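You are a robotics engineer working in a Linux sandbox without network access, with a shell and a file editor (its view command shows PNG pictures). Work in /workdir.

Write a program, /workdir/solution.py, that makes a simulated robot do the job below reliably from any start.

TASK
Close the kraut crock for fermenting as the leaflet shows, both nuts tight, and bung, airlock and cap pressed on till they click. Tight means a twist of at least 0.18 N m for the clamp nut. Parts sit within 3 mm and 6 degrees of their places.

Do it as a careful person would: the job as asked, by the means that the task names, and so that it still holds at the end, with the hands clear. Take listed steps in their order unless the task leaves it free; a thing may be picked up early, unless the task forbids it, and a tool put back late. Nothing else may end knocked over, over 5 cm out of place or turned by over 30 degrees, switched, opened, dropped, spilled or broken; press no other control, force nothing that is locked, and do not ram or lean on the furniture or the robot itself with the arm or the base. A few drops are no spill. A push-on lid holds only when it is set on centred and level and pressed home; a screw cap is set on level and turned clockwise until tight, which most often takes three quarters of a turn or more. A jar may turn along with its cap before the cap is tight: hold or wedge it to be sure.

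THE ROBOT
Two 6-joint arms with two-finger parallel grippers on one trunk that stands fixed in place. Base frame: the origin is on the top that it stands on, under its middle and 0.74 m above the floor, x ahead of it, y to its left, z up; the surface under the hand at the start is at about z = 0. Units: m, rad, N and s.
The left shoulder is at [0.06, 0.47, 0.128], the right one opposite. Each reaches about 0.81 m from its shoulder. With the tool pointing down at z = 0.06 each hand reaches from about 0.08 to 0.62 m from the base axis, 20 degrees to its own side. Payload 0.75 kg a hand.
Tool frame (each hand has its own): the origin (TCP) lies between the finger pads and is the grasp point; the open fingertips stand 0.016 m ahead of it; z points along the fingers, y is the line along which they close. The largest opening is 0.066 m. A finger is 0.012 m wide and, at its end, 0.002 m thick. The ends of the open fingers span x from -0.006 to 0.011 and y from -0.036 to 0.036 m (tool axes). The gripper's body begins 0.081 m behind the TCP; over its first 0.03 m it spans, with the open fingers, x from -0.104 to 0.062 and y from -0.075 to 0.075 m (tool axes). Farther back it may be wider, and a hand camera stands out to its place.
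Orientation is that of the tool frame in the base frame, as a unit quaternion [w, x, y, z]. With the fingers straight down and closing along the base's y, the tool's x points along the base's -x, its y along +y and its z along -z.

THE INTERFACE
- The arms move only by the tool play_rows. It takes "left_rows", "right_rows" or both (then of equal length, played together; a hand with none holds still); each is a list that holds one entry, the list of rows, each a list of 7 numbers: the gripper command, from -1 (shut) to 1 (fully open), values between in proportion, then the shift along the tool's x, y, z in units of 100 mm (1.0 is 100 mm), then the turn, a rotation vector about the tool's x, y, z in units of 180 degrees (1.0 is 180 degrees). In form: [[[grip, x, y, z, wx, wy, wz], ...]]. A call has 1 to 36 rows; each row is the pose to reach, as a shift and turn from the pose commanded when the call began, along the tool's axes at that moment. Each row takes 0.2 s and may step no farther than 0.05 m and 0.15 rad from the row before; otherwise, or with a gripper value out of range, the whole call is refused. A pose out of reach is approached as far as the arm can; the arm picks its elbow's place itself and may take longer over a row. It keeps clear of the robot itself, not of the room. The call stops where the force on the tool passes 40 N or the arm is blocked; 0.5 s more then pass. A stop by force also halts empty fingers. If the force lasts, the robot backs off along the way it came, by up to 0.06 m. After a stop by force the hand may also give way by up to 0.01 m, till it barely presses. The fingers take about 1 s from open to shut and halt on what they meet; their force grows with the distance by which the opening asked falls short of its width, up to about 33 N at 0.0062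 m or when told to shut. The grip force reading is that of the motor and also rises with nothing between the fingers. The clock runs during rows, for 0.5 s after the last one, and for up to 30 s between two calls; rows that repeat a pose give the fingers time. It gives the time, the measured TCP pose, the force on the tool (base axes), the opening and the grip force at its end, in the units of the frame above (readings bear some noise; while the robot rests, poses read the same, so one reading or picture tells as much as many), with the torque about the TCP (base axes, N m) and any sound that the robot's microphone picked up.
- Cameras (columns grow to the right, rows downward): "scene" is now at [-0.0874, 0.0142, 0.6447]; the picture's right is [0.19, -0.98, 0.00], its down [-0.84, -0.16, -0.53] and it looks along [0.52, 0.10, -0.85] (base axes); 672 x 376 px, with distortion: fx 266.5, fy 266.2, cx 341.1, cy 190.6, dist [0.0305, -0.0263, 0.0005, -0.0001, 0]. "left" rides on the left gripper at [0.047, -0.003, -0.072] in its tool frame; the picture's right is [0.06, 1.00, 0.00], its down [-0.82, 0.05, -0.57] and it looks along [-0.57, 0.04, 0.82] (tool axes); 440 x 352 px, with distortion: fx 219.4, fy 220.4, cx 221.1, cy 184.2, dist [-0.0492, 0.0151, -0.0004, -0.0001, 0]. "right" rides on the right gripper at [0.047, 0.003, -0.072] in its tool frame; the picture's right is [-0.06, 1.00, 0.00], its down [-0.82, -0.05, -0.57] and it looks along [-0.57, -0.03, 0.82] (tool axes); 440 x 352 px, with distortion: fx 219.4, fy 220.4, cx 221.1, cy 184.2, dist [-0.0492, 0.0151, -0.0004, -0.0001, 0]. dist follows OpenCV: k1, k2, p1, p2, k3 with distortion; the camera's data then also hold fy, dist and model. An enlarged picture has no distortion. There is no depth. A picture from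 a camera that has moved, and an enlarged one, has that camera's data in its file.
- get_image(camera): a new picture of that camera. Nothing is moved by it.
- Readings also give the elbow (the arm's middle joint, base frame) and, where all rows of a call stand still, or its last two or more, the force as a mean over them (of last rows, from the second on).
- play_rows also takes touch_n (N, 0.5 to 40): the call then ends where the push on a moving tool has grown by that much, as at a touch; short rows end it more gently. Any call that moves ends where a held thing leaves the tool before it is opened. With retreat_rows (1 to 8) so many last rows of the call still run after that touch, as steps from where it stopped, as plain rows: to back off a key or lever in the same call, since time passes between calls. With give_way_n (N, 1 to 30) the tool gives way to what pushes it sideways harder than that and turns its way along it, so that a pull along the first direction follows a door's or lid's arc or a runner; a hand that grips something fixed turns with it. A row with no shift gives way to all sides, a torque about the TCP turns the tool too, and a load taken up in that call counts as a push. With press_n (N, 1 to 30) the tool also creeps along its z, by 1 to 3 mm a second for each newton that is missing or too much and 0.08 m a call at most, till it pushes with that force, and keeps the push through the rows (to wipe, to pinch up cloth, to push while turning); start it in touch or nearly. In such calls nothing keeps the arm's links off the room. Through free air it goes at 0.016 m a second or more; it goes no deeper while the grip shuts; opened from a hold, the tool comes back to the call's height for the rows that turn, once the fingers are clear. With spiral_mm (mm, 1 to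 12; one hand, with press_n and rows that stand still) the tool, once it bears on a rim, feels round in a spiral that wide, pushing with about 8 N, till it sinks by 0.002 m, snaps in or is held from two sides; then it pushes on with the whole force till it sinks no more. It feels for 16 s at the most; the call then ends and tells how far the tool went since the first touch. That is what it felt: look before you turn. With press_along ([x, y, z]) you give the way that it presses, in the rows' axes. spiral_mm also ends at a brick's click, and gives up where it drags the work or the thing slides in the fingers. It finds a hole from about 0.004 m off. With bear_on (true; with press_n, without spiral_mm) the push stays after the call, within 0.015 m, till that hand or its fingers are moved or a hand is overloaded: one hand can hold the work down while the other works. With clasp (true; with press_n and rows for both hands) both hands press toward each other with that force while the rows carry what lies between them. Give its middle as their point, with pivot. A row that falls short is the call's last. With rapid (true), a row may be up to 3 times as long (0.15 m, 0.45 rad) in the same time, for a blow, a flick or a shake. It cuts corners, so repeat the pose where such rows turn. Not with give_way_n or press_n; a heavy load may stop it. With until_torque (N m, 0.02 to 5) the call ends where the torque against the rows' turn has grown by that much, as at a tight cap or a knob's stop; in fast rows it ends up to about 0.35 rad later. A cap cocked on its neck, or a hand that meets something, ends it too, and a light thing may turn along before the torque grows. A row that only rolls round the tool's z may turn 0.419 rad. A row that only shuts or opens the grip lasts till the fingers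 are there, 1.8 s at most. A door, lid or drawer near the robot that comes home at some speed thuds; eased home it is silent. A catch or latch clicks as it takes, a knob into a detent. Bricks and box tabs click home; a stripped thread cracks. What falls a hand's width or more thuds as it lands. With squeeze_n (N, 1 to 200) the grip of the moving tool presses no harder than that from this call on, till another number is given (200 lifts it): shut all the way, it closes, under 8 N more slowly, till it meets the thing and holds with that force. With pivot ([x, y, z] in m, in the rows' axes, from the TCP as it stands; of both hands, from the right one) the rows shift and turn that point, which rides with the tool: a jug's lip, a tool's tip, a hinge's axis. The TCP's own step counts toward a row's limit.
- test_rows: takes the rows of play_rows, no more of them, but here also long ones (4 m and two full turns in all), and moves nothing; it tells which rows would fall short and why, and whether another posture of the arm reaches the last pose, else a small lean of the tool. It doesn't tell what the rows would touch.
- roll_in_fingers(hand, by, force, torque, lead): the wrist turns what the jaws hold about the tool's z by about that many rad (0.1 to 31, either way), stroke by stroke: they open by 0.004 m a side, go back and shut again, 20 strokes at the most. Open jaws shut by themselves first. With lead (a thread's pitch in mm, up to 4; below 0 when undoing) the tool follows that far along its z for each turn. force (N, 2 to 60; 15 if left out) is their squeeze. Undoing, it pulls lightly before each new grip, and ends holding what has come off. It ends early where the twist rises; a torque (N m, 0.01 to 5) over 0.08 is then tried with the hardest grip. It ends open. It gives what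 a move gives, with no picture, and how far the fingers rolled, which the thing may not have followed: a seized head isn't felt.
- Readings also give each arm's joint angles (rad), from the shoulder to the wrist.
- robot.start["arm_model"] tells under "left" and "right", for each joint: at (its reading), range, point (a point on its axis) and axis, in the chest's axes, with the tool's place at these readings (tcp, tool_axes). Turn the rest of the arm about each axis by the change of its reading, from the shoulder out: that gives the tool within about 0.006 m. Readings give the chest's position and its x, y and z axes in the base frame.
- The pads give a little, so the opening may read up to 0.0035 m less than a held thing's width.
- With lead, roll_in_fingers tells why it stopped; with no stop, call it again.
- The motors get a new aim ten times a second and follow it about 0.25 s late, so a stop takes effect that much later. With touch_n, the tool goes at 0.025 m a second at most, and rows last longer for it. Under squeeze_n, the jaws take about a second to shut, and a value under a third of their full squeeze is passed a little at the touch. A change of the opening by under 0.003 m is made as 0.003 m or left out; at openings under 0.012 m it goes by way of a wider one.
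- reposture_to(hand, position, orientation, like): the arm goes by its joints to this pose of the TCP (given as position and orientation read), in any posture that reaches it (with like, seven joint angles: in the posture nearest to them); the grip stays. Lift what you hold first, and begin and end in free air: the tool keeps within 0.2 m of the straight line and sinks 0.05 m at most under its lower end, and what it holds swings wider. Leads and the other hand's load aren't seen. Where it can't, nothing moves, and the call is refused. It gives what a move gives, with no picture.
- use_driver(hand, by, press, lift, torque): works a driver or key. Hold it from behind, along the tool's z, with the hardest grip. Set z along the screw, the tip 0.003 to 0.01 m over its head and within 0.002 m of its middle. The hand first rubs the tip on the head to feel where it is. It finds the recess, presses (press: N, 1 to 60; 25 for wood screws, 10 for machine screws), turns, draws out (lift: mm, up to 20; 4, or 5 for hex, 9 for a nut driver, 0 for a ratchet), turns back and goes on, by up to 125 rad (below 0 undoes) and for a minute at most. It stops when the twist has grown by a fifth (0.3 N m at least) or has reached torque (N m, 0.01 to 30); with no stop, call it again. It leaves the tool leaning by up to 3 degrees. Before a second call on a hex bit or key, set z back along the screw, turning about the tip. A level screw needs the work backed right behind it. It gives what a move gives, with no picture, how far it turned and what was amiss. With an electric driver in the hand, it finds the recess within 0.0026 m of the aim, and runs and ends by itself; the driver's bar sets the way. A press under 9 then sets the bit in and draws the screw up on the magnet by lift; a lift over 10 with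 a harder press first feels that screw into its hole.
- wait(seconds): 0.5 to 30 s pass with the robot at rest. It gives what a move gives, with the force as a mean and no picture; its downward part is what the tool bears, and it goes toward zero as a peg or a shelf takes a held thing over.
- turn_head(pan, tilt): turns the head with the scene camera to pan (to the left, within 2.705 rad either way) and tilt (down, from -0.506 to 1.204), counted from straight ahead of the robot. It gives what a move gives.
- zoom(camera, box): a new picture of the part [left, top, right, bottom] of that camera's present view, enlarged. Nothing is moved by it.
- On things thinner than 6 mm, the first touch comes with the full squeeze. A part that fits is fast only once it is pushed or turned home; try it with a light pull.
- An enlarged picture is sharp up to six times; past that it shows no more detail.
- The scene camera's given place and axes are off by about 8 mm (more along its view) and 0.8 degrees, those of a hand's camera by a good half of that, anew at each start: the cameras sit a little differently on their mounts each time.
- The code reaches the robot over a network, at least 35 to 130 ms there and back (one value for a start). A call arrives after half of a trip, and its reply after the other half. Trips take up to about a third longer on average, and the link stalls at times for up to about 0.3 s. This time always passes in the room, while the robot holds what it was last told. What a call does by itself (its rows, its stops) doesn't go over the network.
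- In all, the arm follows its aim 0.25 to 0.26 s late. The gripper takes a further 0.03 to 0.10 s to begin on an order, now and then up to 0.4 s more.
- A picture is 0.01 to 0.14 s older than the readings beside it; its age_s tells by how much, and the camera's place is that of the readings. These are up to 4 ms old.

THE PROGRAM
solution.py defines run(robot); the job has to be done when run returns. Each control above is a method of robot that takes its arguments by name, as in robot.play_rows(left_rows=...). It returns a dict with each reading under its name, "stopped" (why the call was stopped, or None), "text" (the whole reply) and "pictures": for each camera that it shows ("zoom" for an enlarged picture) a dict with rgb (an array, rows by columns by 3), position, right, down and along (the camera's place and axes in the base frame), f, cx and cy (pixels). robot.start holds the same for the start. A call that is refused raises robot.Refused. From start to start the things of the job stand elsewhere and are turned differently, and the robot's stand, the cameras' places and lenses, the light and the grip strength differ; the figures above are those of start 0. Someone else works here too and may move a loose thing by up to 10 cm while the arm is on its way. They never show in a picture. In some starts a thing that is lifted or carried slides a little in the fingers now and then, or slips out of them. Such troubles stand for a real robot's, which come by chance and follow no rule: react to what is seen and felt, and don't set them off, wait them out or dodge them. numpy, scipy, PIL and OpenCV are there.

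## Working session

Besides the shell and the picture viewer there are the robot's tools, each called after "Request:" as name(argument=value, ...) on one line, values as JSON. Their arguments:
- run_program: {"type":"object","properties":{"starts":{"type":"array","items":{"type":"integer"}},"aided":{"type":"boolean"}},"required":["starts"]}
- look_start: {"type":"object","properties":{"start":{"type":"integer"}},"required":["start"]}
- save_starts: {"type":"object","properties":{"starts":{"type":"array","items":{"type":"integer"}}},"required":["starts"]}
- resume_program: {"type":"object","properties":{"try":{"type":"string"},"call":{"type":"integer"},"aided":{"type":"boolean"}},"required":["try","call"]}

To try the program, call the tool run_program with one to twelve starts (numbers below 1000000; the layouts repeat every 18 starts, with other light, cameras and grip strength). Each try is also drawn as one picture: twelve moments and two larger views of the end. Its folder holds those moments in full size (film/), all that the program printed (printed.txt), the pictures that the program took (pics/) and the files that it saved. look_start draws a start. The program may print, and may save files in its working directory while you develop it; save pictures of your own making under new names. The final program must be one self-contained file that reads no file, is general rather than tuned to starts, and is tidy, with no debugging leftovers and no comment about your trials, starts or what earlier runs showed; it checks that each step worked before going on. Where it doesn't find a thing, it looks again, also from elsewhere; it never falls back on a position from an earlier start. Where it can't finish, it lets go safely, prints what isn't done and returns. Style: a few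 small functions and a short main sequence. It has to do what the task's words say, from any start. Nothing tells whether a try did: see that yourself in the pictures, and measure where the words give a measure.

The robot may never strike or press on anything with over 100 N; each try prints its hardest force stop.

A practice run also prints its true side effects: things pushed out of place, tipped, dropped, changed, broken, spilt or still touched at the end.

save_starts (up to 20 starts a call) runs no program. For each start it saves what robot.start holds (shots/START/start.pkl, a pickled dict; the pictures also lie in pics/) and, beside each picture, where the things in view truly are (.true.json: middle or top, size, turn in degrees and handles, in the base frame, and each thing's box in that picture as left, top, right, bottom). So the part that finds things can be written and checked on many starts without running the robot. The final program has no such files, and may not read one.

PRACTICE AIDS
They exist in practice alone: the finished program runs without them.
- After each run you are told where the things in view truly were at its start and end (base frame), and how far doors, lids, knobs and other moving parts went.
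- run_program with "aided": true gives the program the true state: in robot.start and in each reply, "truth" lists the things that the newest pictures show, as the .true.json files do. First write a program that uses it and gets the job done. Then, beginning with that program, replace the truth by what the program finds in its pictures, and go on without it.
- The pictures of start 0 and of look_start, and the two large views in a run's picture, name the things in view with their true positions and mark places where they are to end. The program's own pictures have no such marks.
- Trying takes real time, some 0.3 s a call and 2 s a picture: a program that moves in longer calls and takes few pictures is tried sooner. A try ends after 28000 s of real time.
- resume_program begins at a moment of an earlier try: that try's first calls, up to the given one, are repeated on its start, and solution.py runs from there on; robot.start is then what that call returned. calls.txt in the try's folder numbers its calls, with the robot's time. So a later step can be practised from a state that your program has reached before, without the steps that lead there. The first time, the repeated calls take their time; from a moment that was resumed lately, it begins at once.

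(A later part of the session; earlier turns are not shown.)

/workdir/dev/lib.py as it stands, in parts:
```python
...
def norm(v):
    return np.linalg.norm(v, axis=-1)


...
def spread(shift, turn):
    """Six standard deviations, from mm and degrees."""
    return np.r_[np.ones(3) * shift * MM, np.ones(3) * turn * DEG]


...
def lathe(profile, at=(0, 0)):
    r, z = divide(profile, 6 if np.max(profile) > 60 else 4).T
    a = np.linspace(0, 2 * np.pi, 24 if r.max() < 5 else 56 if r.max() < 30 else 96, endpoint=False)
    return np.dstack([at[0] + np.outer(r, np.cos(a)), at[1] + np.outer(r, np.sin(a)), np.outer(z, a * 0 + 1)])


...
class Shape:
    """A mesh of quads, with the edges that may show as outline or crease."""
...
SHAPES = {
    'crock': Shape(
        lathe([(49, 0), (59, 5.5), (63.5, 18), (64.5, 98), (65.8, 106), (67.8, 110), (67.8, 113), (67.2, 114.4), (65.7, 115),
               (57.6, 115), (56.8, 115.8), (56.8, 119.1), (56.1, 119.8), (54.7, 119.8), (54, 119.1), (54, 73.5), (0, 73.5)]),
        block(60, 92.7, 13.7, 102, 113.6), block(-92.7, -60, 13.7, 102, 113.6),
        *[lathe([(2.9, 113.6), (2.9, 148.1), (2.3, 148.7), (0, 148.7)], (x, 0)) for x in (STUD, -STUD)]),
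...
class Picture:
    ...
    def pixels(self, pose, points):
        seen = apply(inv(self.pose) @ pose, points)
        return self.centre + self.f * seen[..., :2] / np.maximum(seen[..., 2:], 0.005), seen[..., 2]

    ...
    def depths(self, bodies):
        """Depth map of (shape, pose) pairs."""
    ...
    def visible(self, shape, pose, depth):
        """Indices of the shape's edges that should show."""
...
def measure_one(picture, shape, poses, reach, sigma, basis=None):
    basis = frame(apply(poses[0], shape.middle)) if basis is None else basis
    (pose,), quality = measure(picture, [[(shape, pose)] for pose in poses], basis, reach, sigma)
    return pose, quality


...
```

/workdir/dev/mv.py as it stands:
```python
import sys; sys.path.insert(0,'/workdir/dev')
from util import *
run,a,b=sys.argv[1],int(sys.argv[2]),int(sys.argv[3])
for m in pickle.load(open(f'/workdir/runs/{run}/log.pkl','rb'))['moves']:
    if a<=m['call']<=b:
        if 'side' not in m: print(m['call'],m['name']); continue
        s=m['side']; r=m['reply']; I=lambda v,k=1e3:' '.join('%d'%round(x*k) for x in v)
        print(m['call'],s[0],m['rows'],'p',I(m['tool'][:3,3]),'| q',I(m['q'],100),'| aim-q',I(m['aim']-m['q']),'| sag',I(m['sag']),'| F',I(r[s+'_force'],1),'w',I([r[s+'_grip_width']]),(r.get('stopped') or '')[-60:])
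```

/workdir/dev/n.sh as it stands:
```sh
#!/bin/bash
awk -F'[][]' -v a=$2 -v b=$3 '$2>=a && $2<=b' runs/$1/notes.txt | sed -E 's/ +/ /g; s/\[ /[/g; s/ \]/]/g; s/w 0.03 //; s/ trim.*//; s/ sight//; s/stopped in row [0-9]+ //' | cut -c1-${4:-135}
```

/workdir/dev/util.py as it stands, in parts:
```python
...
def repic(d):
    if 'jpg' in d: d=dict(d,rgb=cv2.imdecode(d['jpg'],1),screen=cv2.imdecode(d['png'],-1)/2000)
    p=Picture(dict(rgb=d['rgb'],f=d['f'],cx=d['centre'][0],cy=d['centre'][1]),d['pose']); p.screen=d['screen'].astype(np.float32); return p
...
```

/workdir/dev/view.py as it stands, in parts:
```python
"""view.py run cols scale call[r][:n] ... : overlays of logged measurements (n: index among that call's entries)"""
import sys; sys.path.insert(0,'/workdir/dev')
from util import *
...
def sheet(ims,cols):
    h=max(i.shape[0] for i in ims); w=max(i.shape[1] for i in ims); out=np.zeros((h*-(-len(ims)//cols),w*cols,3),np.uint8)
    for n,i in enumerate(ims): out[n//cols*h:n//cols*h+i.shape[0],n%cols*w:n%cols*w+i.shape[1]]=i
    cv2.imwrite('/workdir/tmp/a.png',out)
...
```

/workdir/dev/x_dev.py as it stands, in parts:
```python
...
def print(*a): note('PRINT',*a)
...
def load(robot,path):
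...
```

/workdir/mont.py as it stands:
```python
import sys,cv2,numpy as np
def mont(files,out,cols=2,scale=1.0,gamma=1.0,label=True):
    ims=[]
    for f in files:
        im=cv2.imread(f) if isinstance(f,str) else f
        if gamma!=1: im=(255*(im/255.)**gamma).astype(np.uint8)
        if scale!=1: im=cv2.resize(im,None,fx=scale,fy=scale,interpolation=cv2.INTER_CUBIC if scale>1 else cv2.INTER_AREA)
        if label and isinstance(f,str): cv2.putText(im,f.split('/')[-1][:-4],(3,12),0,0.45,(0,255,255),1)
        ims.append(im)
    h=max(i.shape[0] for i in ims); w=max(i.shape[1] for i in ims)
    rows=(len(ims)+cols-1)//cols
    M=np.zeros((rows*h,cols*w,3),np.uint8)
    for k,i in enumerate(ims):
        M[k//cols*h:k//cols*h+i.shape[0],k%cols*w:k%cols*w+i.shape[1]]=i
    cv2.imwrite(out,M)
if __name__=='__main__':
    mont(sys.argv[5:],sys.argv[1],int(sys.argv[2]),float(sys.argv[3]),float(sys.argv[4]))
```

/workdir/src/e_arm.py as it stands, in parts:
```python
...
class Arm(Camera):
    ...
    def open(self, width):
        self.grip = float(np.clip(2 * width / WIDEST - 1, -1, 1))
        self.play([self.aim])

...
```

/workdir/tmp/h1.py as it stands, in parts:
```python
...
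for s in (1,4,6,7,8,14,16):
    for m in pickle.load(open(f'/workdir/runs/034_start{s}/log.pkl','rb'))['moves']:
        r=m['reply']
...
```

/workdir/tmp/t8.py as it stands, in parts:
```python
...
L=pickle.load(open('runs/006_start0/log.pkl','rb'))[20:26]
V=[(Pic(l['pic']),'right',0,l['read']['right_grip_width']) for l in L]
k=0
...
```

```bash
cd /workdir && for x in "1 3580 3700" "4 1100 1215" "14 1495 1610" "9 1560 1616"; do set -- $x; echo == $1; dev/n.sh 034_start$1 $2 $3 112 | grep -v TEST| sed 's/ own / /; s/bung //'; done
```

```text
== 1
[3581] l 0.77 0.87 0.71/0.35 [0.1 -0.2 175.4] true [-0.8 -0.6 175.] 0 mis [0.9 26. 0.8]
[3584] l 0.7 0.84 0.41/0.17 [-1. 0.4 170.8] true [-1.4 0.3 170.] 0 mis [0.6 21.4 0.6]
[3592] l 0.71 0.83 0.46/0.08 [-0.4 1.2 156.1] true [-1.7 -1.1 154.] 1 mis [1.6 6.9 5.7]
[3595] l 0.69 0.83 0.40/0.27 [-0.3 2.6 165.9] true [-1.4 0.3 164.] 1 mis [2.9 16.6 6.3]
[3598] l 0.7 0.86 0.41/0.00 [-1.8 -0.9 167.1] true [-2.8 -3.1 165.] 5 mis [1.1 17.8 0.3]
[3608] l 0.68 0.83 0.42/0.00 [-1.3 -0.8 161.9] true [-2.2 -3.9 160.] 5 mis [0.7 12.6 0.2]
[3611] l 0.68 0.86 0.43/0.00 [-1.2 -0.3 174.7] true [-2.8 -3.1 172.] 5 mis [0.4 25.4 0.6]
[3614] l 0.7 0.85 0.45/0.00 [-1.5 -0.2 168.2] true [-2.8 -3.1 166.] 5 mis [0.6 18.9 0.2]
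[3621] l 0.67 0.85 0.43/0.00 [-0.7 -1.4 162.1] true [-1.6 -4.7 160.] 6 mis [1.1 12.8 0.2]
[3624] l 0.7 0.86 0.40/0.00 [-0.7 -0.8 176.1] true [-1.4 -3.3 174.] 5 mis [0.5 26.7 0.4]
[3627] l 0.68 0.85 0.41/0.00 [0. -1. 166.4] true [-0.8 -4.2 164.] 6 mis [1. 17.1 0.6]
[3638] l 0.66 0.84 0.38/0.00 [-1. -2.9 162.1] true [-1.9 -6.1 160.] 5 mis [2.6 12.8 0.5]
[3639] PRINT trying again: the does not go in
[3677] picked left cost 0.6 lean 11 w 26.6 [1.6 -0.3 0.9 0.2 -3.4 -20.4]
[3682] l 0.75 0.83 0.53/0.51 [-1.1 -0.3 172.9] true [-1.4 0.3 173.] 4 mis [0.3 23.5 0.6]
[3685] l 0.73 0.83 0.44/0.50 [-0.7 -0.3 168.5] true [-1.4 0.3 169.] 3 mis [0.1 19.1 0.2]
[3690] l 0.71 0.84 0.52/0.65 [-0.8 0.6 153.3] true [-0.8 -0.6 152.] 3 mis [0.9 3.9 5.9]
[3693] l 0.72 0.83 0.48/0.70 [-1.6 1.9 166.9] true [-1.4 0.3 165.] 3 mis [2.2 17.5 6.1]
[3696] l 0.74 0.84 0.48/0.73 [-0.5 -2.3 167.9] true [-0.8 -4.2 166.] 3 mis [1.9 18.6 0.3]
== 4
[1101] picked left cost 0.5 lean 2 w 26.5 [3. 0.3 0.5 0.2 -2.1 -10.7]
[1105] l 0.82 0.89 0.61/0.82 [1.5 -0.1 174.7] true [1.2 -0.7 174.] 1 mis [1.6 25.3 2.9]
[1108] l 0.78 0.87 0.52/0.24 [1.1 -1.6 168.9] true [0.2 -1. 167.] 2 mis [1. 19.5 7.5]
[1118] l 0.79 0.83 0.55/0.60 [0.4 -1.4 153.5] true [0.2 -1. 152.] 6 mis [0.5 4.2 9.4]
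[1121] l 0.79 0.87 0.57/0.49 [1.4 -2.4 166.5] true [0.4 -1.9 164.] 4 mis [1.8 17.2 10.2]
[1125] l 0.8 0.88 0.54/0.33 [0.4 -0.4 167.6] true [-1. -0.2 166.] 7 mis [0.7 18.4 0.3]
[1136] l 0.8 0.86 0.54/0.12 [0.5 -1.8 161.9] true [-1.9 -0.4 159.] 8 mis [0.8 12.6 0.8]
[1139] l 0.81 0.83 0.58/0.14 [1.6 -3.1 169.9] true [-0.5 -2.2 167.] 7 mis [2.4 20.7 7.2]
[1143] l 0.82 0.87 0.61/0.29 [0.4 -2.2 170.4] true [-0.7 -1.2 167.] 1 mis [1.1 21.1 0.4]
[1157] l 0.8 0.88 0.57/0.40 [0.8 -1.4 152.] true [-0.7 -1.2 150.] 1 mis [0.6 2.7 7.6]
[1160] l 0.83 0.86 0.67/0.33 [3.3 -2. 164.5] true [1.4 -1.7 161.] 0 mis [3.2 15.2 12.]
[1164] l 0.83 0.89 0.66/0.00 [1.1 -0.9 167.9] true [-1.2 0.7 164.] 12 mis [0.8 18.7 0.8]
[1172] l 0.82 0.87 0.65/0.00 [0.8 -1.4 163.] true [-2.2 0.5 159.] 12 mis [0.8 13.7 1.3]
[1173] PRINT trying again: the does not go in
[1213] picked left cost 0.5 lean 1 w 26.4 [0.4 -1.3 2.7 1. 0.4 -99.8]
== 14
[1499] picked right cost 0.9 lean 10 w 26.5 [-1. 1.2 2.3 6.1 -1.6 159.8]
[1504] r 0.87 0.77 0.69/0.68 [0.1 0.2 176.] true [-1.1 -0.9 177.] 4 mis [0.6 26.8 0.3]
[1507] r 0.71 0.75 0.34/0.69 [0.7 1.2 166.4] true [-1. 0.1 168.] 3 mis [0.7 17.1 0.8]
[1518] r 0.79 0.75 0.46/0.64 [-0.3 0.2 154.3] true [0. 0. 153.] 4 mis [0.7 5.1 6.5]
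[1521] r 0.8 0.73 0.55/0.19 [-2.8 -1.1 166.6] true [-1.1 -0.9 164.] 3 mis [3.5 17.3 8.7]
[1524] r 0.74 0.74 0.59/0.28 [0.4 1.5 169.9] true [2.4 2.7 167.] 6 mis [0.6 20.7 0.3]
[1533] r 0.69 0.73 0.54/0.26 [-0. 1.1 162.1] true [2.4 2.7 160.] 7 mis [0.3 12.8 0.8]
[1536] r 0.74 0.74 0.59/0.26 [-1.7 -0.3 169.7] true [0.1 1. 167.] 6 mis [2.1 20.4 0.5]
[1538] r 0.73 0.75 0.57/0.25 [-1.4 -0.2 170.4] true [0.1 1. 168.] 7 mis [1.8 21.2 0.4]
[1541] r 0.69 0.73 0.54/0.31 [-0.2 0.2 162.5] true [1.3 1.8 160.] 7 mis [0.7 13.3 0.7]
[1551] r 0.7 0.74 0.53/0.19 [0.5 2.2 162.2] true [2.5 3.7 160.] 8 mis [1.4 13. 0.9]
[1554] r 0.71 0.74 0.56/0.24 [-0.5 1.2 169.8] true [1.4 2.8 167.] 7 mis [0.7 20.6 0.5]
[1556] r 0.7 0.73 0.54/0.25 [-0.5 1.2 170.7] true [1.4 2.8 168.] 7 mis [0.8 21.4 0.6]
[1566] r 0.72 0.75 0.55/0.25 [0.3 1.1 162.1] true [2.3 1.7 160.] 7 mis [0.3 12.8 0.8]
[1567] PRINT trying again: the does not go in
[1605] picked right cost 0.9 lean 11 w 26.7 [-3.8 -0.7 1. -7.2 -0.5 -159.7]
== 9
[1575] picked right cost 5.6 lean 39 w 26.6 [0.1 -0.1 7. 0.2 0.3 -100.1]
[1580] r 0.72 0.86 0.48/0.69 [3. -0.6 175.] true [2. -0.1 175.] 1 mis [3.2 25.6 7.9]
[1583] r 0.72 0.84 0.50/0.67 [1. -0.4 168.9] true [0. 0. 169.] 7 mis [1.1 19.7 0.4]
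[1590] r 0.73 0.82 0.51/0.79 [1.7 -1.2 155.4] true [1. -0.1 156.] 8 mis [2. 6.3 1.2]
[1597] r 0.77 0.84 0.50/0.70 [-3.7 -0.1 151.5] true [-2. 0.1 154.] 19 mis [3.6 2.3 0.4]
[1597] PRINT trying again: the does not sit right
[1611] l 0.76 0.83 0.48/0.49 [-3.6 -0.6 150.9] true [-2. 0.1 154.] 19 mis [3.5 1.7 0.5]
[1615] PRINT trying again: the is not where it was
```

```bash
cd /workdir && python3 - <<'E'
import sys; sys.path.insert(0,'/workdir/dev')
from view import *
ims=[]
for s,c in((1,3581),(1,3592),(4,1105),(4,1118),(14,1504),(9,1583)):
    es=[e for e in pickle.load(open(f'/workdir/runs/034_start{s}/log.pkl','rb'))['log'] if e['call']==c and e['tag']=='sight']
    for e in es:
        p=repic(e['pic']); uv,z=p.pixels(e['poses'][0],SHAPES['bung'].middle); r=int(.03*p.f/z); u,v=uv.astype(int)
        im=np.pad((255*(p.rgb[...,::-1]/255.)**.5).astype(np.uint8),((r,r),(r,r),(0,0)))[v:v+2*r,u:u+2*r]; k=300/(2*r)
        im=cv2.resize(im,(300,300),interpolation=cv2.INTER_CUBIC)
        sh=Shape(*[skin*(1,.9,1) for skin in SHAPES['bung'].skins]); D=p.depths([(sh,e['poses'][0])])
        for a,b in (p.pixels(e['poses'][0],sh.points[p.visible(sh,e['poses'][0],D)])[0]-(u-r,v-r)+.5)*k-.5: cv2.circle(im,(int(a*8),int(b*8)),5,(255,0,255),-1,cv2.LINE_AA,3)
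        cv2.putText(im,f'{s}:{c}',(3,14),0,.45,(0,255,255),1,cv2.LINE_AA); ims.append(im)
sheet(ims,4)
E
```

```text
(no output)
```

View /workdir/tmp/a.png

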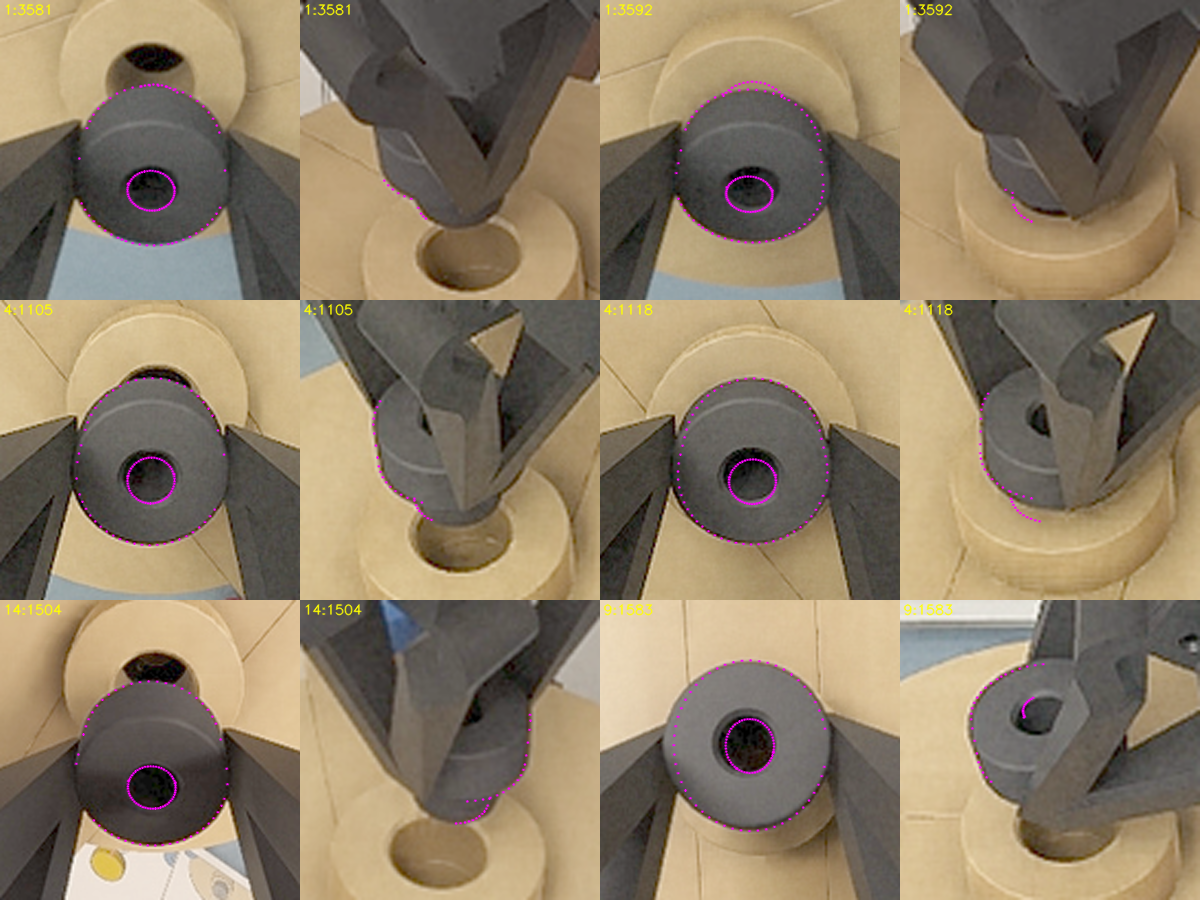

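```bash
cd /workdir && cat > tmp/w9.py <<'E'
import sys; sys.path.insert(0,'/workdir/dev')
from view import *
E=[]
for s in (1,4,6,7,8,9,14,16):
    D=pickle.load(open(f'/workdir/runs/034_start{s}/log.pkl','rb')); calls=np.array([m['call'] for m in D['moves']])
    es=[e for e in D['log'] if e['tag']=='sight' and e['kinds'][0]=='bung'][::2]
    for e in es[:2]:
        r=D['moves'][np.searchsorted(calls,e['call'])-1]['reply']; E.append((s,e,min(r['left_grip_width'],r['right_grip_width'])))
def prof(hole): return lathe([(0, 0), (8.6, 0), (9.5, 12.2), (15, 12.2), (15, 22.4), (14.2, 23.2), *hole])
for s,e,w in E:
    p=repic(e['pic']); out=[]
    for sx,sy in ((1,.9),(1,.94),(1,.97),(1,1),(1.02,.97),(1.02,.94)):
        sh=Shape(prof([(4.7,23.2),(4.7,18)])*(sx,sy,1)); pose,q=measure_one(p,sh,[e['poses'][0]],.002,spread(2,3)); out.append('%.2f'%q)
    print(s,e['call'],w,*out)
E
python3 tmp/w9.py
```

```text
1 3581 0.0269 0.66 0.75 0.78 0.72 0.76 0.76
1 3584 0.029 0.39 0.61 0.70 0.73 0.71 0.49
4 1105 0.0278 0.56 0.75 0.81 0.82 0.78 0.77
4 1108 0.0292 0.46 0.56 0.65 0.57 0.63 0.53
6 1841 0.0263 0.55 0.55 0.54 0.47 0.52 0.54
6 1844 0.0288 0.32 0.45 0.52 0.52 0.53 0.45
7 945 0.0264 0.71 0.74 0.74 0.69 0.71 0.76
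7 948 0.0288 0.57 0.59 0.66 0.84 0.69 0.53
8 1279 0.027 0.50 0.59 0.61 0.52 0.60 0.57
8 1282 0.029 0.35 0.48 0.59 0.58 0.58 0.52
9 1580 0.0292 0.57 0.62 0.78 0.79 0.68 0.56
9 1583 0.0292 0.55 0.62 0.72 0.82 0.68 0.51
14 1504 0.02 0.64 0.70 0.65 0.51 0.64 0.66
14 1507 0.02 0.36 0.50 0.54 0.65 0.43 0.34
16 1669 0.0265 0.58 0.46 0.49 0.40 0.43 0.47
16 1674 0.029 0.41 0.52 0.60 0.55 0.57 0.55
```

```bash
cd /workdir && for x in "14 1775 2024" "14 355 538" "5 483 553" "16 638 696"; do set -- $x; echo == $1; dev/n.sh 034_start$1 $2 $3 112 | grep -v TEST| sed -E 's/ own / /; s/(bell|seal) //'; done; python3 dev/mv.py 034_start16 646 652
```

```text
== 14
[1792] picked right cost 3.6 lean 30 w 20.8 [0.6 -0.5 -1. 0. -0. -0.]
[1797] r 0.92 0.79 1.00/1.00 [1.3 2.9 228.5] true [1.3 1.8 227.] 0 mis [2.5 45.4 0.5]
[1800] r 0.88 0.78 0.97/1.00 [1.4 0.6 223.4] true [0.9 -1.1 222.] 1 mis [1.5 40.3 1.2]
[1808] r 0.91 0.76 0.97/1.00 [1.4 0.9 218.3] true [1. -0.1 217.] 1 mis [1.6 35.1 0.7]
[1815] r 0.86 0.76 0.97/1.00 [0.7 0.7 220.6] true [0.9 -1.1 219.] 0 mis [0.8 37.4 0.8]
[1822] r 0.86 0.76 1.00/0.51 [2.1 -0.2 211.4] true [2. -0.3 210.] 0 mis [2.3 28.3 7.9]
[1825] r 0.86 0.75 0.98/0.33 [2.3 -0.1 223.1] true [2. -0.3 222.] 0 mis [2.5 40. 6.8]
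[1828] r 0.96 0.76 1.00/0.28 [1.7 1. 226.8] true [1.1 0.9 225.] 7 mis [1.8 43.7 0.7]
[1835] r 0.93 0.74 1.00/0.27 [1. 0.7 219.9] true [1.1 0.9 218.] 7 mis [1.1 36.8 0.5]
[1839] r 0.94 0.75 1.00/0.32 [0.5 0.4 219.5] true [0.1 1. 218.] 7 mis [0.6 36.4 0.5]
[1849] r 0.95 0.75 1.00/0.31 [0.7 0.9 217.] true [1.1 0.9 215.] 6 mis [0.9 34. 0.9]
[1852] r 0.9 0.76 1.00/1.00 [1. 0.9 226.1] true [1. -0.1 225.] 6 mis [1.1 43. 5.]
[1855] r 0.9 0.78 0.97/1.00 [1.1 0.2 226.] true [0.9 -1.1 225.] 1 mis [1.3 42.9 1.1]
[1862] r 0.85 0.78 0.97/1.00 [0. -0.1 221.6] true [-0.1 -1. 220.] 1 mis [0.9 38.4 0.9]
[1872] r 0.9 0.76 0.98/0.57 [2.6 0.2 211.4] true [2. -0.3 210.] 1 mis [2.7 28.3 2.4]
[1875] r 0.85 0.76 1.00/1.00 [2.4 0.4 221.5] true [1.8 -1.3 220.] 1 mis [2.4 38.4 0.1]
[1878] r 0.88 0.78 0.97/1.00 [-0.1 -1.1 226.5] true [-0.3 -2. 225.] 1 mis [1.8 43.4 0.6]
[1885] r 0.89 0.75 1.00/0.40 [2.1 -1. 210.9] true [2. -0.3 209.] 1 mis [2.7 27.8 9.]
[1886] PRINT trying again: the does not go in
[1931] picked right cost 2.3 lean 20 w 21.1 [3.2 -3.4 4.5 -5.6 -6.1 -1.2]
[1938] r 0.85 0.77 0.95/0.36 [1.5 3. 232.3] true [0.4 3. 231.] 8 mis [2.7 49.2 0.7]
[1941] r 0.82 0.74 0.95/0.19 [0.7 -2. 224.] true [0. 0. 223.] 8 mis [2.8 40.9 9.8]
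[1949] r 0.94 0.73 0.95/0.27 [0.6 1.1 223.1] true [-0.6 3.1 222.] 18 mis [0.7 40.1 0.8]
[1958] r 0.93 0.73 0.91/0.27 [0.3 2.2 217.] true [-0.3 5.1 216.] 18 mis [1.4 34. 0.6]
[1961] r 0.94 0.73 0.95/0.23 [0. 1.3 227.2] true [-0.4 4.1 226.] 18 mis [0.6 44.2 0.7]
[1964] r 0.92 0.75 0.95/0.36 [2.2 2. 225.6] true [2.4 2.7 225.] 17 mis [2.6 42.5 8.3]
[1972] r 0.83 0.74 0.87/0.32 [1.9 -2.1 220.6] true [1. -0.1 219.] 9 mis [3.4 37.5 7.]
[1980] r 0.89 0.74 0.88/0.27 [1.5 -1.3 218.9] true [1.1 0.9 218.] 18 mis [2.5 36. 0.9]
[1994] r 0.94 0.74 0.95/0.23 [0.7 4.1 216.6] true [0.7 5. 217.] 19 mis [3.4 33.6 9.]
[1997] r 0.94 0.76 0.95/0.24 [0.9 3.1 227.1] true [1.5 3.8 227.] 19 mis [2.5 43.9 8.9]
[2000] r 0.87 0.78 0.94/1.00 [1.2 1.6 226.3] true [1.1 0.9 225.] 10 mis [1.6 43.2 9.6]
[2008] r 0.83 0.77 0.92/1.00 [0.8 0.1 223.3] true [0.9 -1.1 222.] 2 mis [1.1 40.2 1.4]
[2017] r 0.83 0.77 0.94/1.00 [1.5 0.5 208.3] true [1. -0.1 207.] 1 mis [1.5 25.1 0.9]
[2024] r 0.88 0.77 1.00/1.00 [-1.3 -0.4 183.] true [-1.1 -0.9 183.] 0 mis [1.6 -0.1 0.6]
[2024] == saved 2296 s cpu 359
== 14
[370] picked left cost 3.6 lean 10 w 7.0 [0.1 -0.2 0.7 -0. 0.1 -0.2]
[375] l 0.8 0.84 0.83/0.99 [-2.1 0.2 136.4] true [-0.3 -0.9 135.] 1 mis [2.1 17.4 0.8]
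[378] l 0.78 0.85 0.80/0.98 [-1.7 0.5 133.] true [-0.3 -0.9 132.] 0 mis [1.8 14. 0.4]
[382] l 0.78 0.84 0.77/0.99 [-0.4 0.7 127.2] true [0.9 -0.3 126.] 1 mis [0.8 8.3 1.1]
[392] l 0.78 0.82 0.78/0.99 [0. 0.1 123.6] true [0.9 -0.3 123.] 0 mis [0.1 4.6 0.2]
[395] l 0.77 0.85 0.85/0.96 [-0.2 1.2 135.9] true [1.6 1.5 135.] 1 mis [1.2 16.9 0.4]
[397] l 0.77 0.86 0.82/0.94 [-0.1 1. 136.6] true [1.3 0.6 136.] 1 mis [1. 17.7 0.4]
[406] l 0.75 0.85 0.83/1.00 [-0.2 -0.6 123.8] true [1.9 -0.7 123.] 0 mis [0.6 4.8 0.1]
[409] l 0.8 0.83 0.83/0.96 [-0.1 0.9 132.] true [0.3 0.9 131.] 1 mis [0.9 13. 0.5]
[411] l 0.78 0.86 0.80/0.99 [-0.2 0.6 132.9] true [0.3 0.9 132.] 0 mis [0.6 13.9 0.3]
[422] l 0.76 0.84 0.75/0.99 [0.1 -0.2 123.7] true [0.9 -0.3 123.] 0 mis [0.2 4.7 0.1]
[425] l 0.76 0.85 0.74/0.97 [0.2 -0.5 133.5] true [0.9 -0.3 132.] 0 mis [0.5 14.5 0.3]
[427] l 0.78 0.85 0.83/0.98 [0.1 -0.8 132.1] true [0.9 -0.3 131.] 0 mis [0.8 13.1 0.3]
[440] l 0.78 0.84 0.80/1.00 [-0.2 -0.2 124.] true [0. 0. 123.] 0 mis [0.3 5.1 0.4]
[441] PRINT trying again: the does not go in
[475] picked left cost 3.6 lean 9 w 7.3 [-2.5 0.7 1.1 0.1 -0.6 -1.6]
[475] PRINT trying again: the cannot be set down as it is held
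[510] picked left cost 3.6 lean 9 w 7.0 [0.4 -0.2 0.4 0.5 -0.6 -0.7]
[514] l 0.8 0.81 0.83/0.95 [-0.6 0.7 132.] true [0.3 0.9 131.] 2 mis [0.9 13. 2.5]
[517] l 0.78 0.83 0.76/0.99 [-2.3 -0.5 132.3] true [-1.3 -0.6 131.] 1 mis [2.3 13.4 1.1]
[525] l 0.8 0.87 0.72/0.99 [-0.5 -1.1 126.9] true [0.6 -1.3 126.] 1 mis [1.2 8. 0.8]
[534] l 0.8 0.77 0.74/0.74 [-0.3 0.7 120.5] true [0.3 0.9 120.] 0 mis [0.8 1.5 0.4]
[538] l 0.88 0.76 0.88/0.80 [0.2 0.4 118.8] true [0.3 0.9 119.] 0 mis [0.4 -0.1 0.8]
[538] == saved 742 s cpu 134
== 5
[517] picked right cost 3.6 lean 9 w 7.0 [-0.8 -0.5 0.8 -0. -0.5 -0.3]
[521] r 0.62 0.81 0.69/0.99 [2.1 0.2 137.3] true [2.2 -0.1 137.] 0 mis [2.1 18.3 0.5]
[524] r 0.6 0.87 0.69/0.98 [1.2 1.9 130.1] true [0.9 1.8 130.] 1 mis [2.3 11.1 0.5]
[530] r 0.61 0.84 0.71/0.97 [1.7 0.4 126.8] true [1.4 0.4 127.] 1 mis [1.8 7.9 0.4]
[536] r 0.64 0.85 0.71/0.98 [1.7 0.4 127.1] true [1.4 0.4 128.] 1 mis [1.7 8.2 0.3]
[548] r 0.65 0.85 0.77/0.97 [1.3 1. 123.2] true [1.4 0.4 124.] 1 mis [1.7 4.3 0.1]
[553] r 0.69 0.85 0.76/0.92 [1.2 0.7 121.1] true [1.4 0.4 121.] 2 mis [1.4 2.1 1.8]
[553] PRINT trying again: the does not sit right
== 16
[638] picked right cost 3.2 lean 0 w 7.3 [-2.9 1.1 2. 0.1 0.3 0.9]
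[638] PRINT trying again: the cannot be set down as it is held
[651] STOP (right hand): the force on the tool passed its limit at 40 N (the readings are from after the
[652] PRINT trying again: the arm was held up: (right hand): the force on the tool passed its limit at 40 N (the
[675] picked right cost 3.2 lean 1 w 7.0 [-2.4 0.9 1.5 0.5 -0.1 0.3]
[682] r 0.56 0.83 0.71/0.99 [1.1 -1.5 132.3] true [1.1 -0.9 132.] 2 mis [1.9 13.3 3.]
[685] r 0.62 0.84 0.84/0.99 [-0.1 0.3 131.9] true [-0.1 1. 132.] 1 mis [0.4 12.9 0.4]
[692] r 0.66 0.85 0.81/0.98 [1.2 -1.2 121.6] true [1. 0.1 122.] 2 mis [1.7 2.6 1.1]
[696] r 0.64 0.83 0.68/0.92 [0.9 -0.3 119.] true [1. 0.1 119.] 0 mis [0.9 0.1 0.4]
[696] == saved 811 s cpu 136
646 r 4 p 240 -58 19 | q 116 49 159 -1 110 -167 | aim-q 1 -7 -3 0 -2 3 | sag 0 1 0 3 3 -2 | F -3 -9 2 w 7 
647 r 4 p 239 -59 17 | q 116 49 159 -1 109 -167 | aim-q 0 4 -5 1 -1 2 | sag 0 1 0 3 3 -2 | F -1 -2 8 w 7 
648 r 4 p 239 -59 17 | q 116 50 159 -2 110 -167 | aim-q 0 9 0 2 -6 1 | sag 0 1 0 3 3 -2 | F -7 -16 9 w 7 
649 r 4 p 239 -59 17 | q 116 50 159 -2 110 -167 | aim-q 0 16 0 2 -6 1 | sag 0 1 0 3 3 -2 | F -1 -1 17 w 7 
650 r 4 p 239 -59 17 | q 116 50 159 -2 110 -167 | aim-q 0 23 1 2 -7 1 | sag 0 1 0 3 3 -2 | F -5 -10 17 w 7 
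651 play_rows
652 reposture_to
```

```bash
cd /workdir && python3 - <<'E'
import sys; sys.path.insert(0,'/workdir/dev')
from util import *
for m in pickle.load(open(f'/workdir/runs/034_start16/log.pkl','rb'))['moves']:
    if 650<=m['call']<=653: r=m['reply']; print(m['call'],r['clock'],r['right_joint angles'],r['right_position'],r['right_force'],m['opt'].get('squeeze_n'),r['stopped'])
F=[]
for f in glob.glob('/workdir/runs/03[47]_start*/log.pkl'):
    M=pickle.load(open(f,'rb'))['moves']
    for m in M:
        if m.get('rows')==4 and not m['opt']: F.append(norm(np.array(m['reply'][m['side']+'_force'])))
print(len(F),np.percentile(F,[50,90,99,99.9,100]))
E
```

```text
650 990.0 [1.164, 0.497, 0.0, 1.588, -0.016, 1.101, -1.667] [0.2395, -0.0596, 0.0162] [-4.7, -10.1, 16.6] None None
651 990.9 [1.164, 0.497, 0.0, 1.587, -0.016, 1.124, -1.662] [0.2379, -0.0638, 0.0163] [-2.4, -5.6, 1.4] None stopped in row 1 (right hand): the force on the tool passed its limit at 40 N (the readings are from after the stop); the commanded pose is now the measured one
652 991.7 [1.164, 0.497, 0.0, 1.587, -0.016, 1.122, -1.662] [0.2379, -0.0637, 0.0163] [0.4, 3.3, -1.2] None None
653 993.7 [1.164, 0.426, 0.0, 1.531, -0.014, 1.258, -1.663] [0.2369, -0.0654, 0.0644] [-0.6, -1.4, -9.3] None None
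3717 [11.32563464 24.44495774 33.15835886 38.23205212 39.59368637]
```

```bash
cd /workdir && wc -l src/*.py
```

```text
   80 src/a_geometry.py
  117 src/b_shapes.py
  207 src/c_vision.py
  267 src/d_parts.py
  264 src/e_arm.py
  201 src/f_plan.py
  134 src/g_handling.py
  224 src/h_fitting.py
  106 src/i_nuts.py
  121 src/z_main.py
 1721 total
```

```bash
cd /workdir && cat src/a_geometry.py src/b_shapes.py
```

```text
"""Closes a kraut crock: grid, stones, seal, lid, nuts, bung, airlock cup, bell and cap.

Parts are found by colour and measured by fitting their outlines to the pictures. Each arm is
calibrated against them, and each part is lined up with its seat by sight before it goes down.
Poses are 4 x 4 matrices in the base frame; shapes are given in mm.
"""
import contextlib
import copy
import itertools
from dataclasses import dataclass

import cv2
import numpy as np
from scipy.optimize import least_squares
from scipy.spatial.transform import Rotation

MM = 0.001
DEG = np.pi / 180


class Trouble(Exception):
    """A step did not work out."""


# ---------------------------------------------------------------- poses

def frame(shift=(0, 0, 0), turn=(0, 0, 0)):
    shift, turn = np.broadcast_arrays(np.array(shift, float), np.array(turn, float))
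    pose = np.tile(np.eye(4), (shift.size // 3, 1, 1))
    pose[:, :3, :3] = Rotation.from_rotvec(turn.reshape(-1, 3).copy()).as_matrix()
    pose[:, :3, 3] = shift.reshape(-1, 3)
    return pose.reshape(*shift.shape[:-1], 4, 4)


def spin(axis, angle):
    return frame(turn=np.multiply.outer(angle, np.eye(3)['xyz'.index(axis)]))


def up(height):
    return frame(np.multiply.outer(height, (0, 0, 1)))


def nudge(x):
    return frame(x[..., :3], x[..., 3:6])


def nudge_about(point, x):
    return frame(point) @ nudge(x) @ frame(-point)


def twist(pose):
    turn = Rotation.from_matrix(pose[..., :3, :3].reshape(-1, 3, 3)).as_rotvec()
    return np.concatenate([pose[..., :3, 3], turn.reshape(*pose.shape[:-2], 3)], -1)


def inv(pose):
    return np.linalg.inv(pose)


def apply(pose, points):
    return points @ pose[:3, :3].T + pose[:3, 3]


def norm(v):
    return np.linalg.norm(v, axis=-1)


def unit(v):
    return v / np.maximum(norm(v), 1e-12)[..., None]


def spread(shift, turn):
    """Six standard deviations, from mm and degrees."""
    return np.r_[np.ones(3) * shift * MM, np.ones(3) * turn * DEG]


def tilt(pose):
    return np.arccos(np.clip(pose[..., 2, 2], -1, 1))


# ---------------------------------------------------------------- shapes

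def divide(points, step, scale=1):
    points = np.array(points, float)
    runs = [np.linspace(a, b, max(1, int(norm((b - a) * scale) / step + 0.99)), endpoint=False)
            for a, b in zip(points, points[1:])]
    return np.vstack(runs + [points[-1:]])


def lathe(profile, at=(0, 0)):
    r, z = divide(profile, 6 if np.max(profile) > 60 else 4).T
    a = np.linspace(0, 2 * np.pi, 24 if r.max() < 5 else 56 if r.max() < 30 else 96, endpoint=False)
    return np.dstack([at[0] + np.outer(r, np.cos(a)), at[1] + np.outer(r, np.sin(a)), np.outer(z, a * 0 + 1)])


def loft(low, high, step=5):
    """A solid between two outlines of (x, y, z) corners."""
    corners = np.hstack([low, high])
    ring = divide([*corners, corners[0]], step * 1.4)[:-1]
    low, high = ring[:, :3], ring[:, 3:]
    levels = [low * 0 + low.mean(0), low, high, high * 0 + high.mean(0)]
    runs = [np.linspace(a, b, int(norm(b - a).mean() / step) + 1, endpoint=False) for a, b in zip(levels, levels[1:])]
    return np.vstack(runs + [levels[-1:]])


def prism(outline, z0, z1, step=5):
    return loft(*[[(x, y, z) for x, y in outline] for z in (z0, z1)], step)


def oblong(x0, x1, y0, y1, z):
    return np.array([(x0, y0, z), (x1, y0, z), (x1, y1, z), (x0, y1, z)], float)


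def block(x0, x1, y, z0, z1, step=5):
    return loft(oblong(x0, x1, -y, y, z0), oblong(x0, x1, -y, y, z1), step)


def arc(radius, chord):
    a = np.linspace(np.arcsin(chord / radius), np.pi - np.arcsin(chord / radius), 40)
    return radius * np.c_[np.cos(a), np.sin(a)]


def bore(radius, z, x):
    return lathe([(radius + 0.4, z + 0.01), (radius, z), (radius, z - 4)], (x, 0))


class Shape:
    """A mesh of quads, with the edges that may show as outline or crease."""

    def __init__(self, *skins, creases=True):
        self.skins, faces, edges = skins, [], []
        for skin in skins:
            v = skin * MM
            w = np.roll(v, -1, 1)
            quads = np.stack([v[:-1], w[:-1], w[1:], v[1:]], 2)
            n = unit(np.cross(quads[:, :, 2] - quads[:, :, 0], quads[:, :, 3] - quads[:, :, 1]))
            faces.append(np.concatenate([quads, n[:, :, None]], 2).reshape(-1, 5, 3))
            edges.append(np.stack([v[1:-1], w[1:-1], n[:-1], n[1:]], 2).reshape(-1, 4, 3))
            edges.append(np.stack([v[:-1], v[1:], np.roll(n, 1, 1), n], 2).reshape(-1, 4, 3))
        faces, edges = np.vstack(faces), np.vstack(edges)
        edges = edges[(edges[:, 2] * edges[:, 3]).sum(1) < 0.99999]
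        self.quads, self.normals = faces[:, :4], faces[:, 4]
        self.points, self.along, self.sides = edges[:, :2].mean(1), edges[:, 1] - edges[:, 0], edges[:, 2:]
        self.sharp = ((edges[:, 2] * edges[:, 3]).sum(1) < 0.3) & creases
        corners = faces[:, 0]
        self.cloud = corners[np.unique(np.round(corners / 0.005), axis=0, return_index=True)[1]]
        self.middle = (corners.min(0) + corners.max(0)) / 2
        self.radius = norm(corners - self.middle).max()
        self.area = np.cross(faces[:, 2] - faces[:, 0], faces[:, 3] - faces[:, 1])[:, 2].clip(0).sum() / 2


STUD = 80
SHAPES = {
    'crock': Shape(
        lathe([(49, 0), (59, 5.5), (63.5, 18), (64.5, 98), (65.8, 106), (67.8, 110), (67.8, 113), (67.2, 114.4), (65.7, 115),
               (57.6, 115), (56.8, 115.8), (56.8, 119.1), (56.1, 119.8), (54.7, 119.8), (54, 119.1), (54, 73.5), (0, 73.5)]),
        block(60, 92.7, 13.7, 102, 113.6), block(-92.7, -60, 13.7, 102, 113.6),
        *[lathe([(2.9, 113.6), (2.9, 148.1), (2.3, 148.7), (0, 148.7)], (x, 0)) for x in (STUD, -STUD)]),
    'holder': Shape(block(-60, 60, 25, 0, 23.3), bore(10.6, 23.3, -30), bore(5.6, 23.3, 30)),
    'leaflet': Shape(loft(*[[(x, -98, 4), (x, 53, 4), (x, 53, 265)] for x in (-210, 210)], 10)),
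    'grid': Shape(lathe([(0, 0), (51, 0), (51, 3.8), (7, 3.8), (7, 36), (6.4, 37.4), (5, 38), (0, 38)])),
    'stone': Shape(prism(arc(49.8, 9.3), 0, 14.4),
                   lathe([(7.7, 14.4), (7.7, 28.3), (7.1, 29.7), (5.7, 30.3), (0, 30.3)], (0, 27.9))),
    'seal': Shape(lathe([(57.8, 4), (57.8, 0.7), (58.5, 0), (65.9, 0), (66.6, 0.7), (66.6, 7.2), (65.9, 7.9), (58.5, 7.9),
                         (57.8, 7.2), (57.8, 4)])),
    'lid': Shape(prism([(94, 17), *arc(69, 17), (-94, 17), (-94, -17), *-arc(69, 17), (94, -17)], 0, 11.4),
                 lathe([(21.8, 11.4), (21.8, 25), (10, 25), (10, 11.4)]), bore(3.7, 11.4, STUD), bore(3.7, 11.4, -STUD)),
    'nut': Shape(lathe([(3.2, 5), (3.2, 0), (13.95, 0), (13.95, 14.6), (3.2, 14.6), (3.2, 10)])),
    'bung': Shape(lathe([(0, 0), (8.6, 0), (9.5, 12.2), (15, 12.2), (15, 22.4), (14.2, 23.2), (4.7, 23.2), (4.7, 18)])),
    'cup': Shape(lathe([(0, 0), (4, 0), (4.95, 2), (4.95, 19.2), (15.5, 19.2), (16.5, 20.2), (16.5, 59), (13.8, 59),
                        (13.8, 22)]), lathe([(16.4, 36.95), (16.55, 36.95), (16.55, 38.45), (16.4, 38.45)])),
    'bell': Shape(lathe([(0, 0), (10.75, 0), (10.75, 28.2), (9.75, 29.2), (0, 29.2)])),
    'cap': Shape(lathe([(0, 0), (19.85, 0), (19.85, 10.3), (18.85, 11.3), (0, 11.3)])),
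}

DRUM = Shape(lathe([(0, -150), (71, -150), (71, -8), (0, -8)]))
ARM_BASE = Shape(lathe([(0, 0), (125, 0), (125, 14), (75, 14), (75, 100), (50, 160), (0, 160)]))
POST = Shape(lathe([(0, 0), (45, 0), (45, 10), (0, 10)]), loft(oblong(-25, 25, -25, 25, 0), oblong(-90, -45, -22, 22, 480), 9))
HAND = Shape(block(-30, 30, 75, -110, -70, 16), block(36, 62, 16, -110, -63, 12), block(-115, -30, 28, -135, -82, 16),
             block(-40, 40, 40, -240, -110, 22))


def finger(back):
    """The finger on the +y side, from its tip to `back` along the tool's z."""
    tip = np.array([(-1.75, 0, 16), (8.16, 0, 16), (8.16, 1.6, 16), (-1.75, 1.6, 16)])
    knuckle = np.array([(-11, 1.6, -20), (14, 1.6, -20), (15.5, 17, -20), (-6, 12, -20)])
    skin = loft(tip + (knuckle - tip) * (16 - back) / 36, tip, 2 if back > -30 else 8)
    return [Shape(s, creases=False) for s in (skin, skin[:, ::-1] * (1, -1, 1))]


FINGER_TIPS, FINGERS = finger(-20), finger(-60)


def fingers(shapes, tool, opening):
    return [(shape, tool @ frame((0, side * opening / 2, 0))) for shape, side in zip(shapes, (1, -1))]
```

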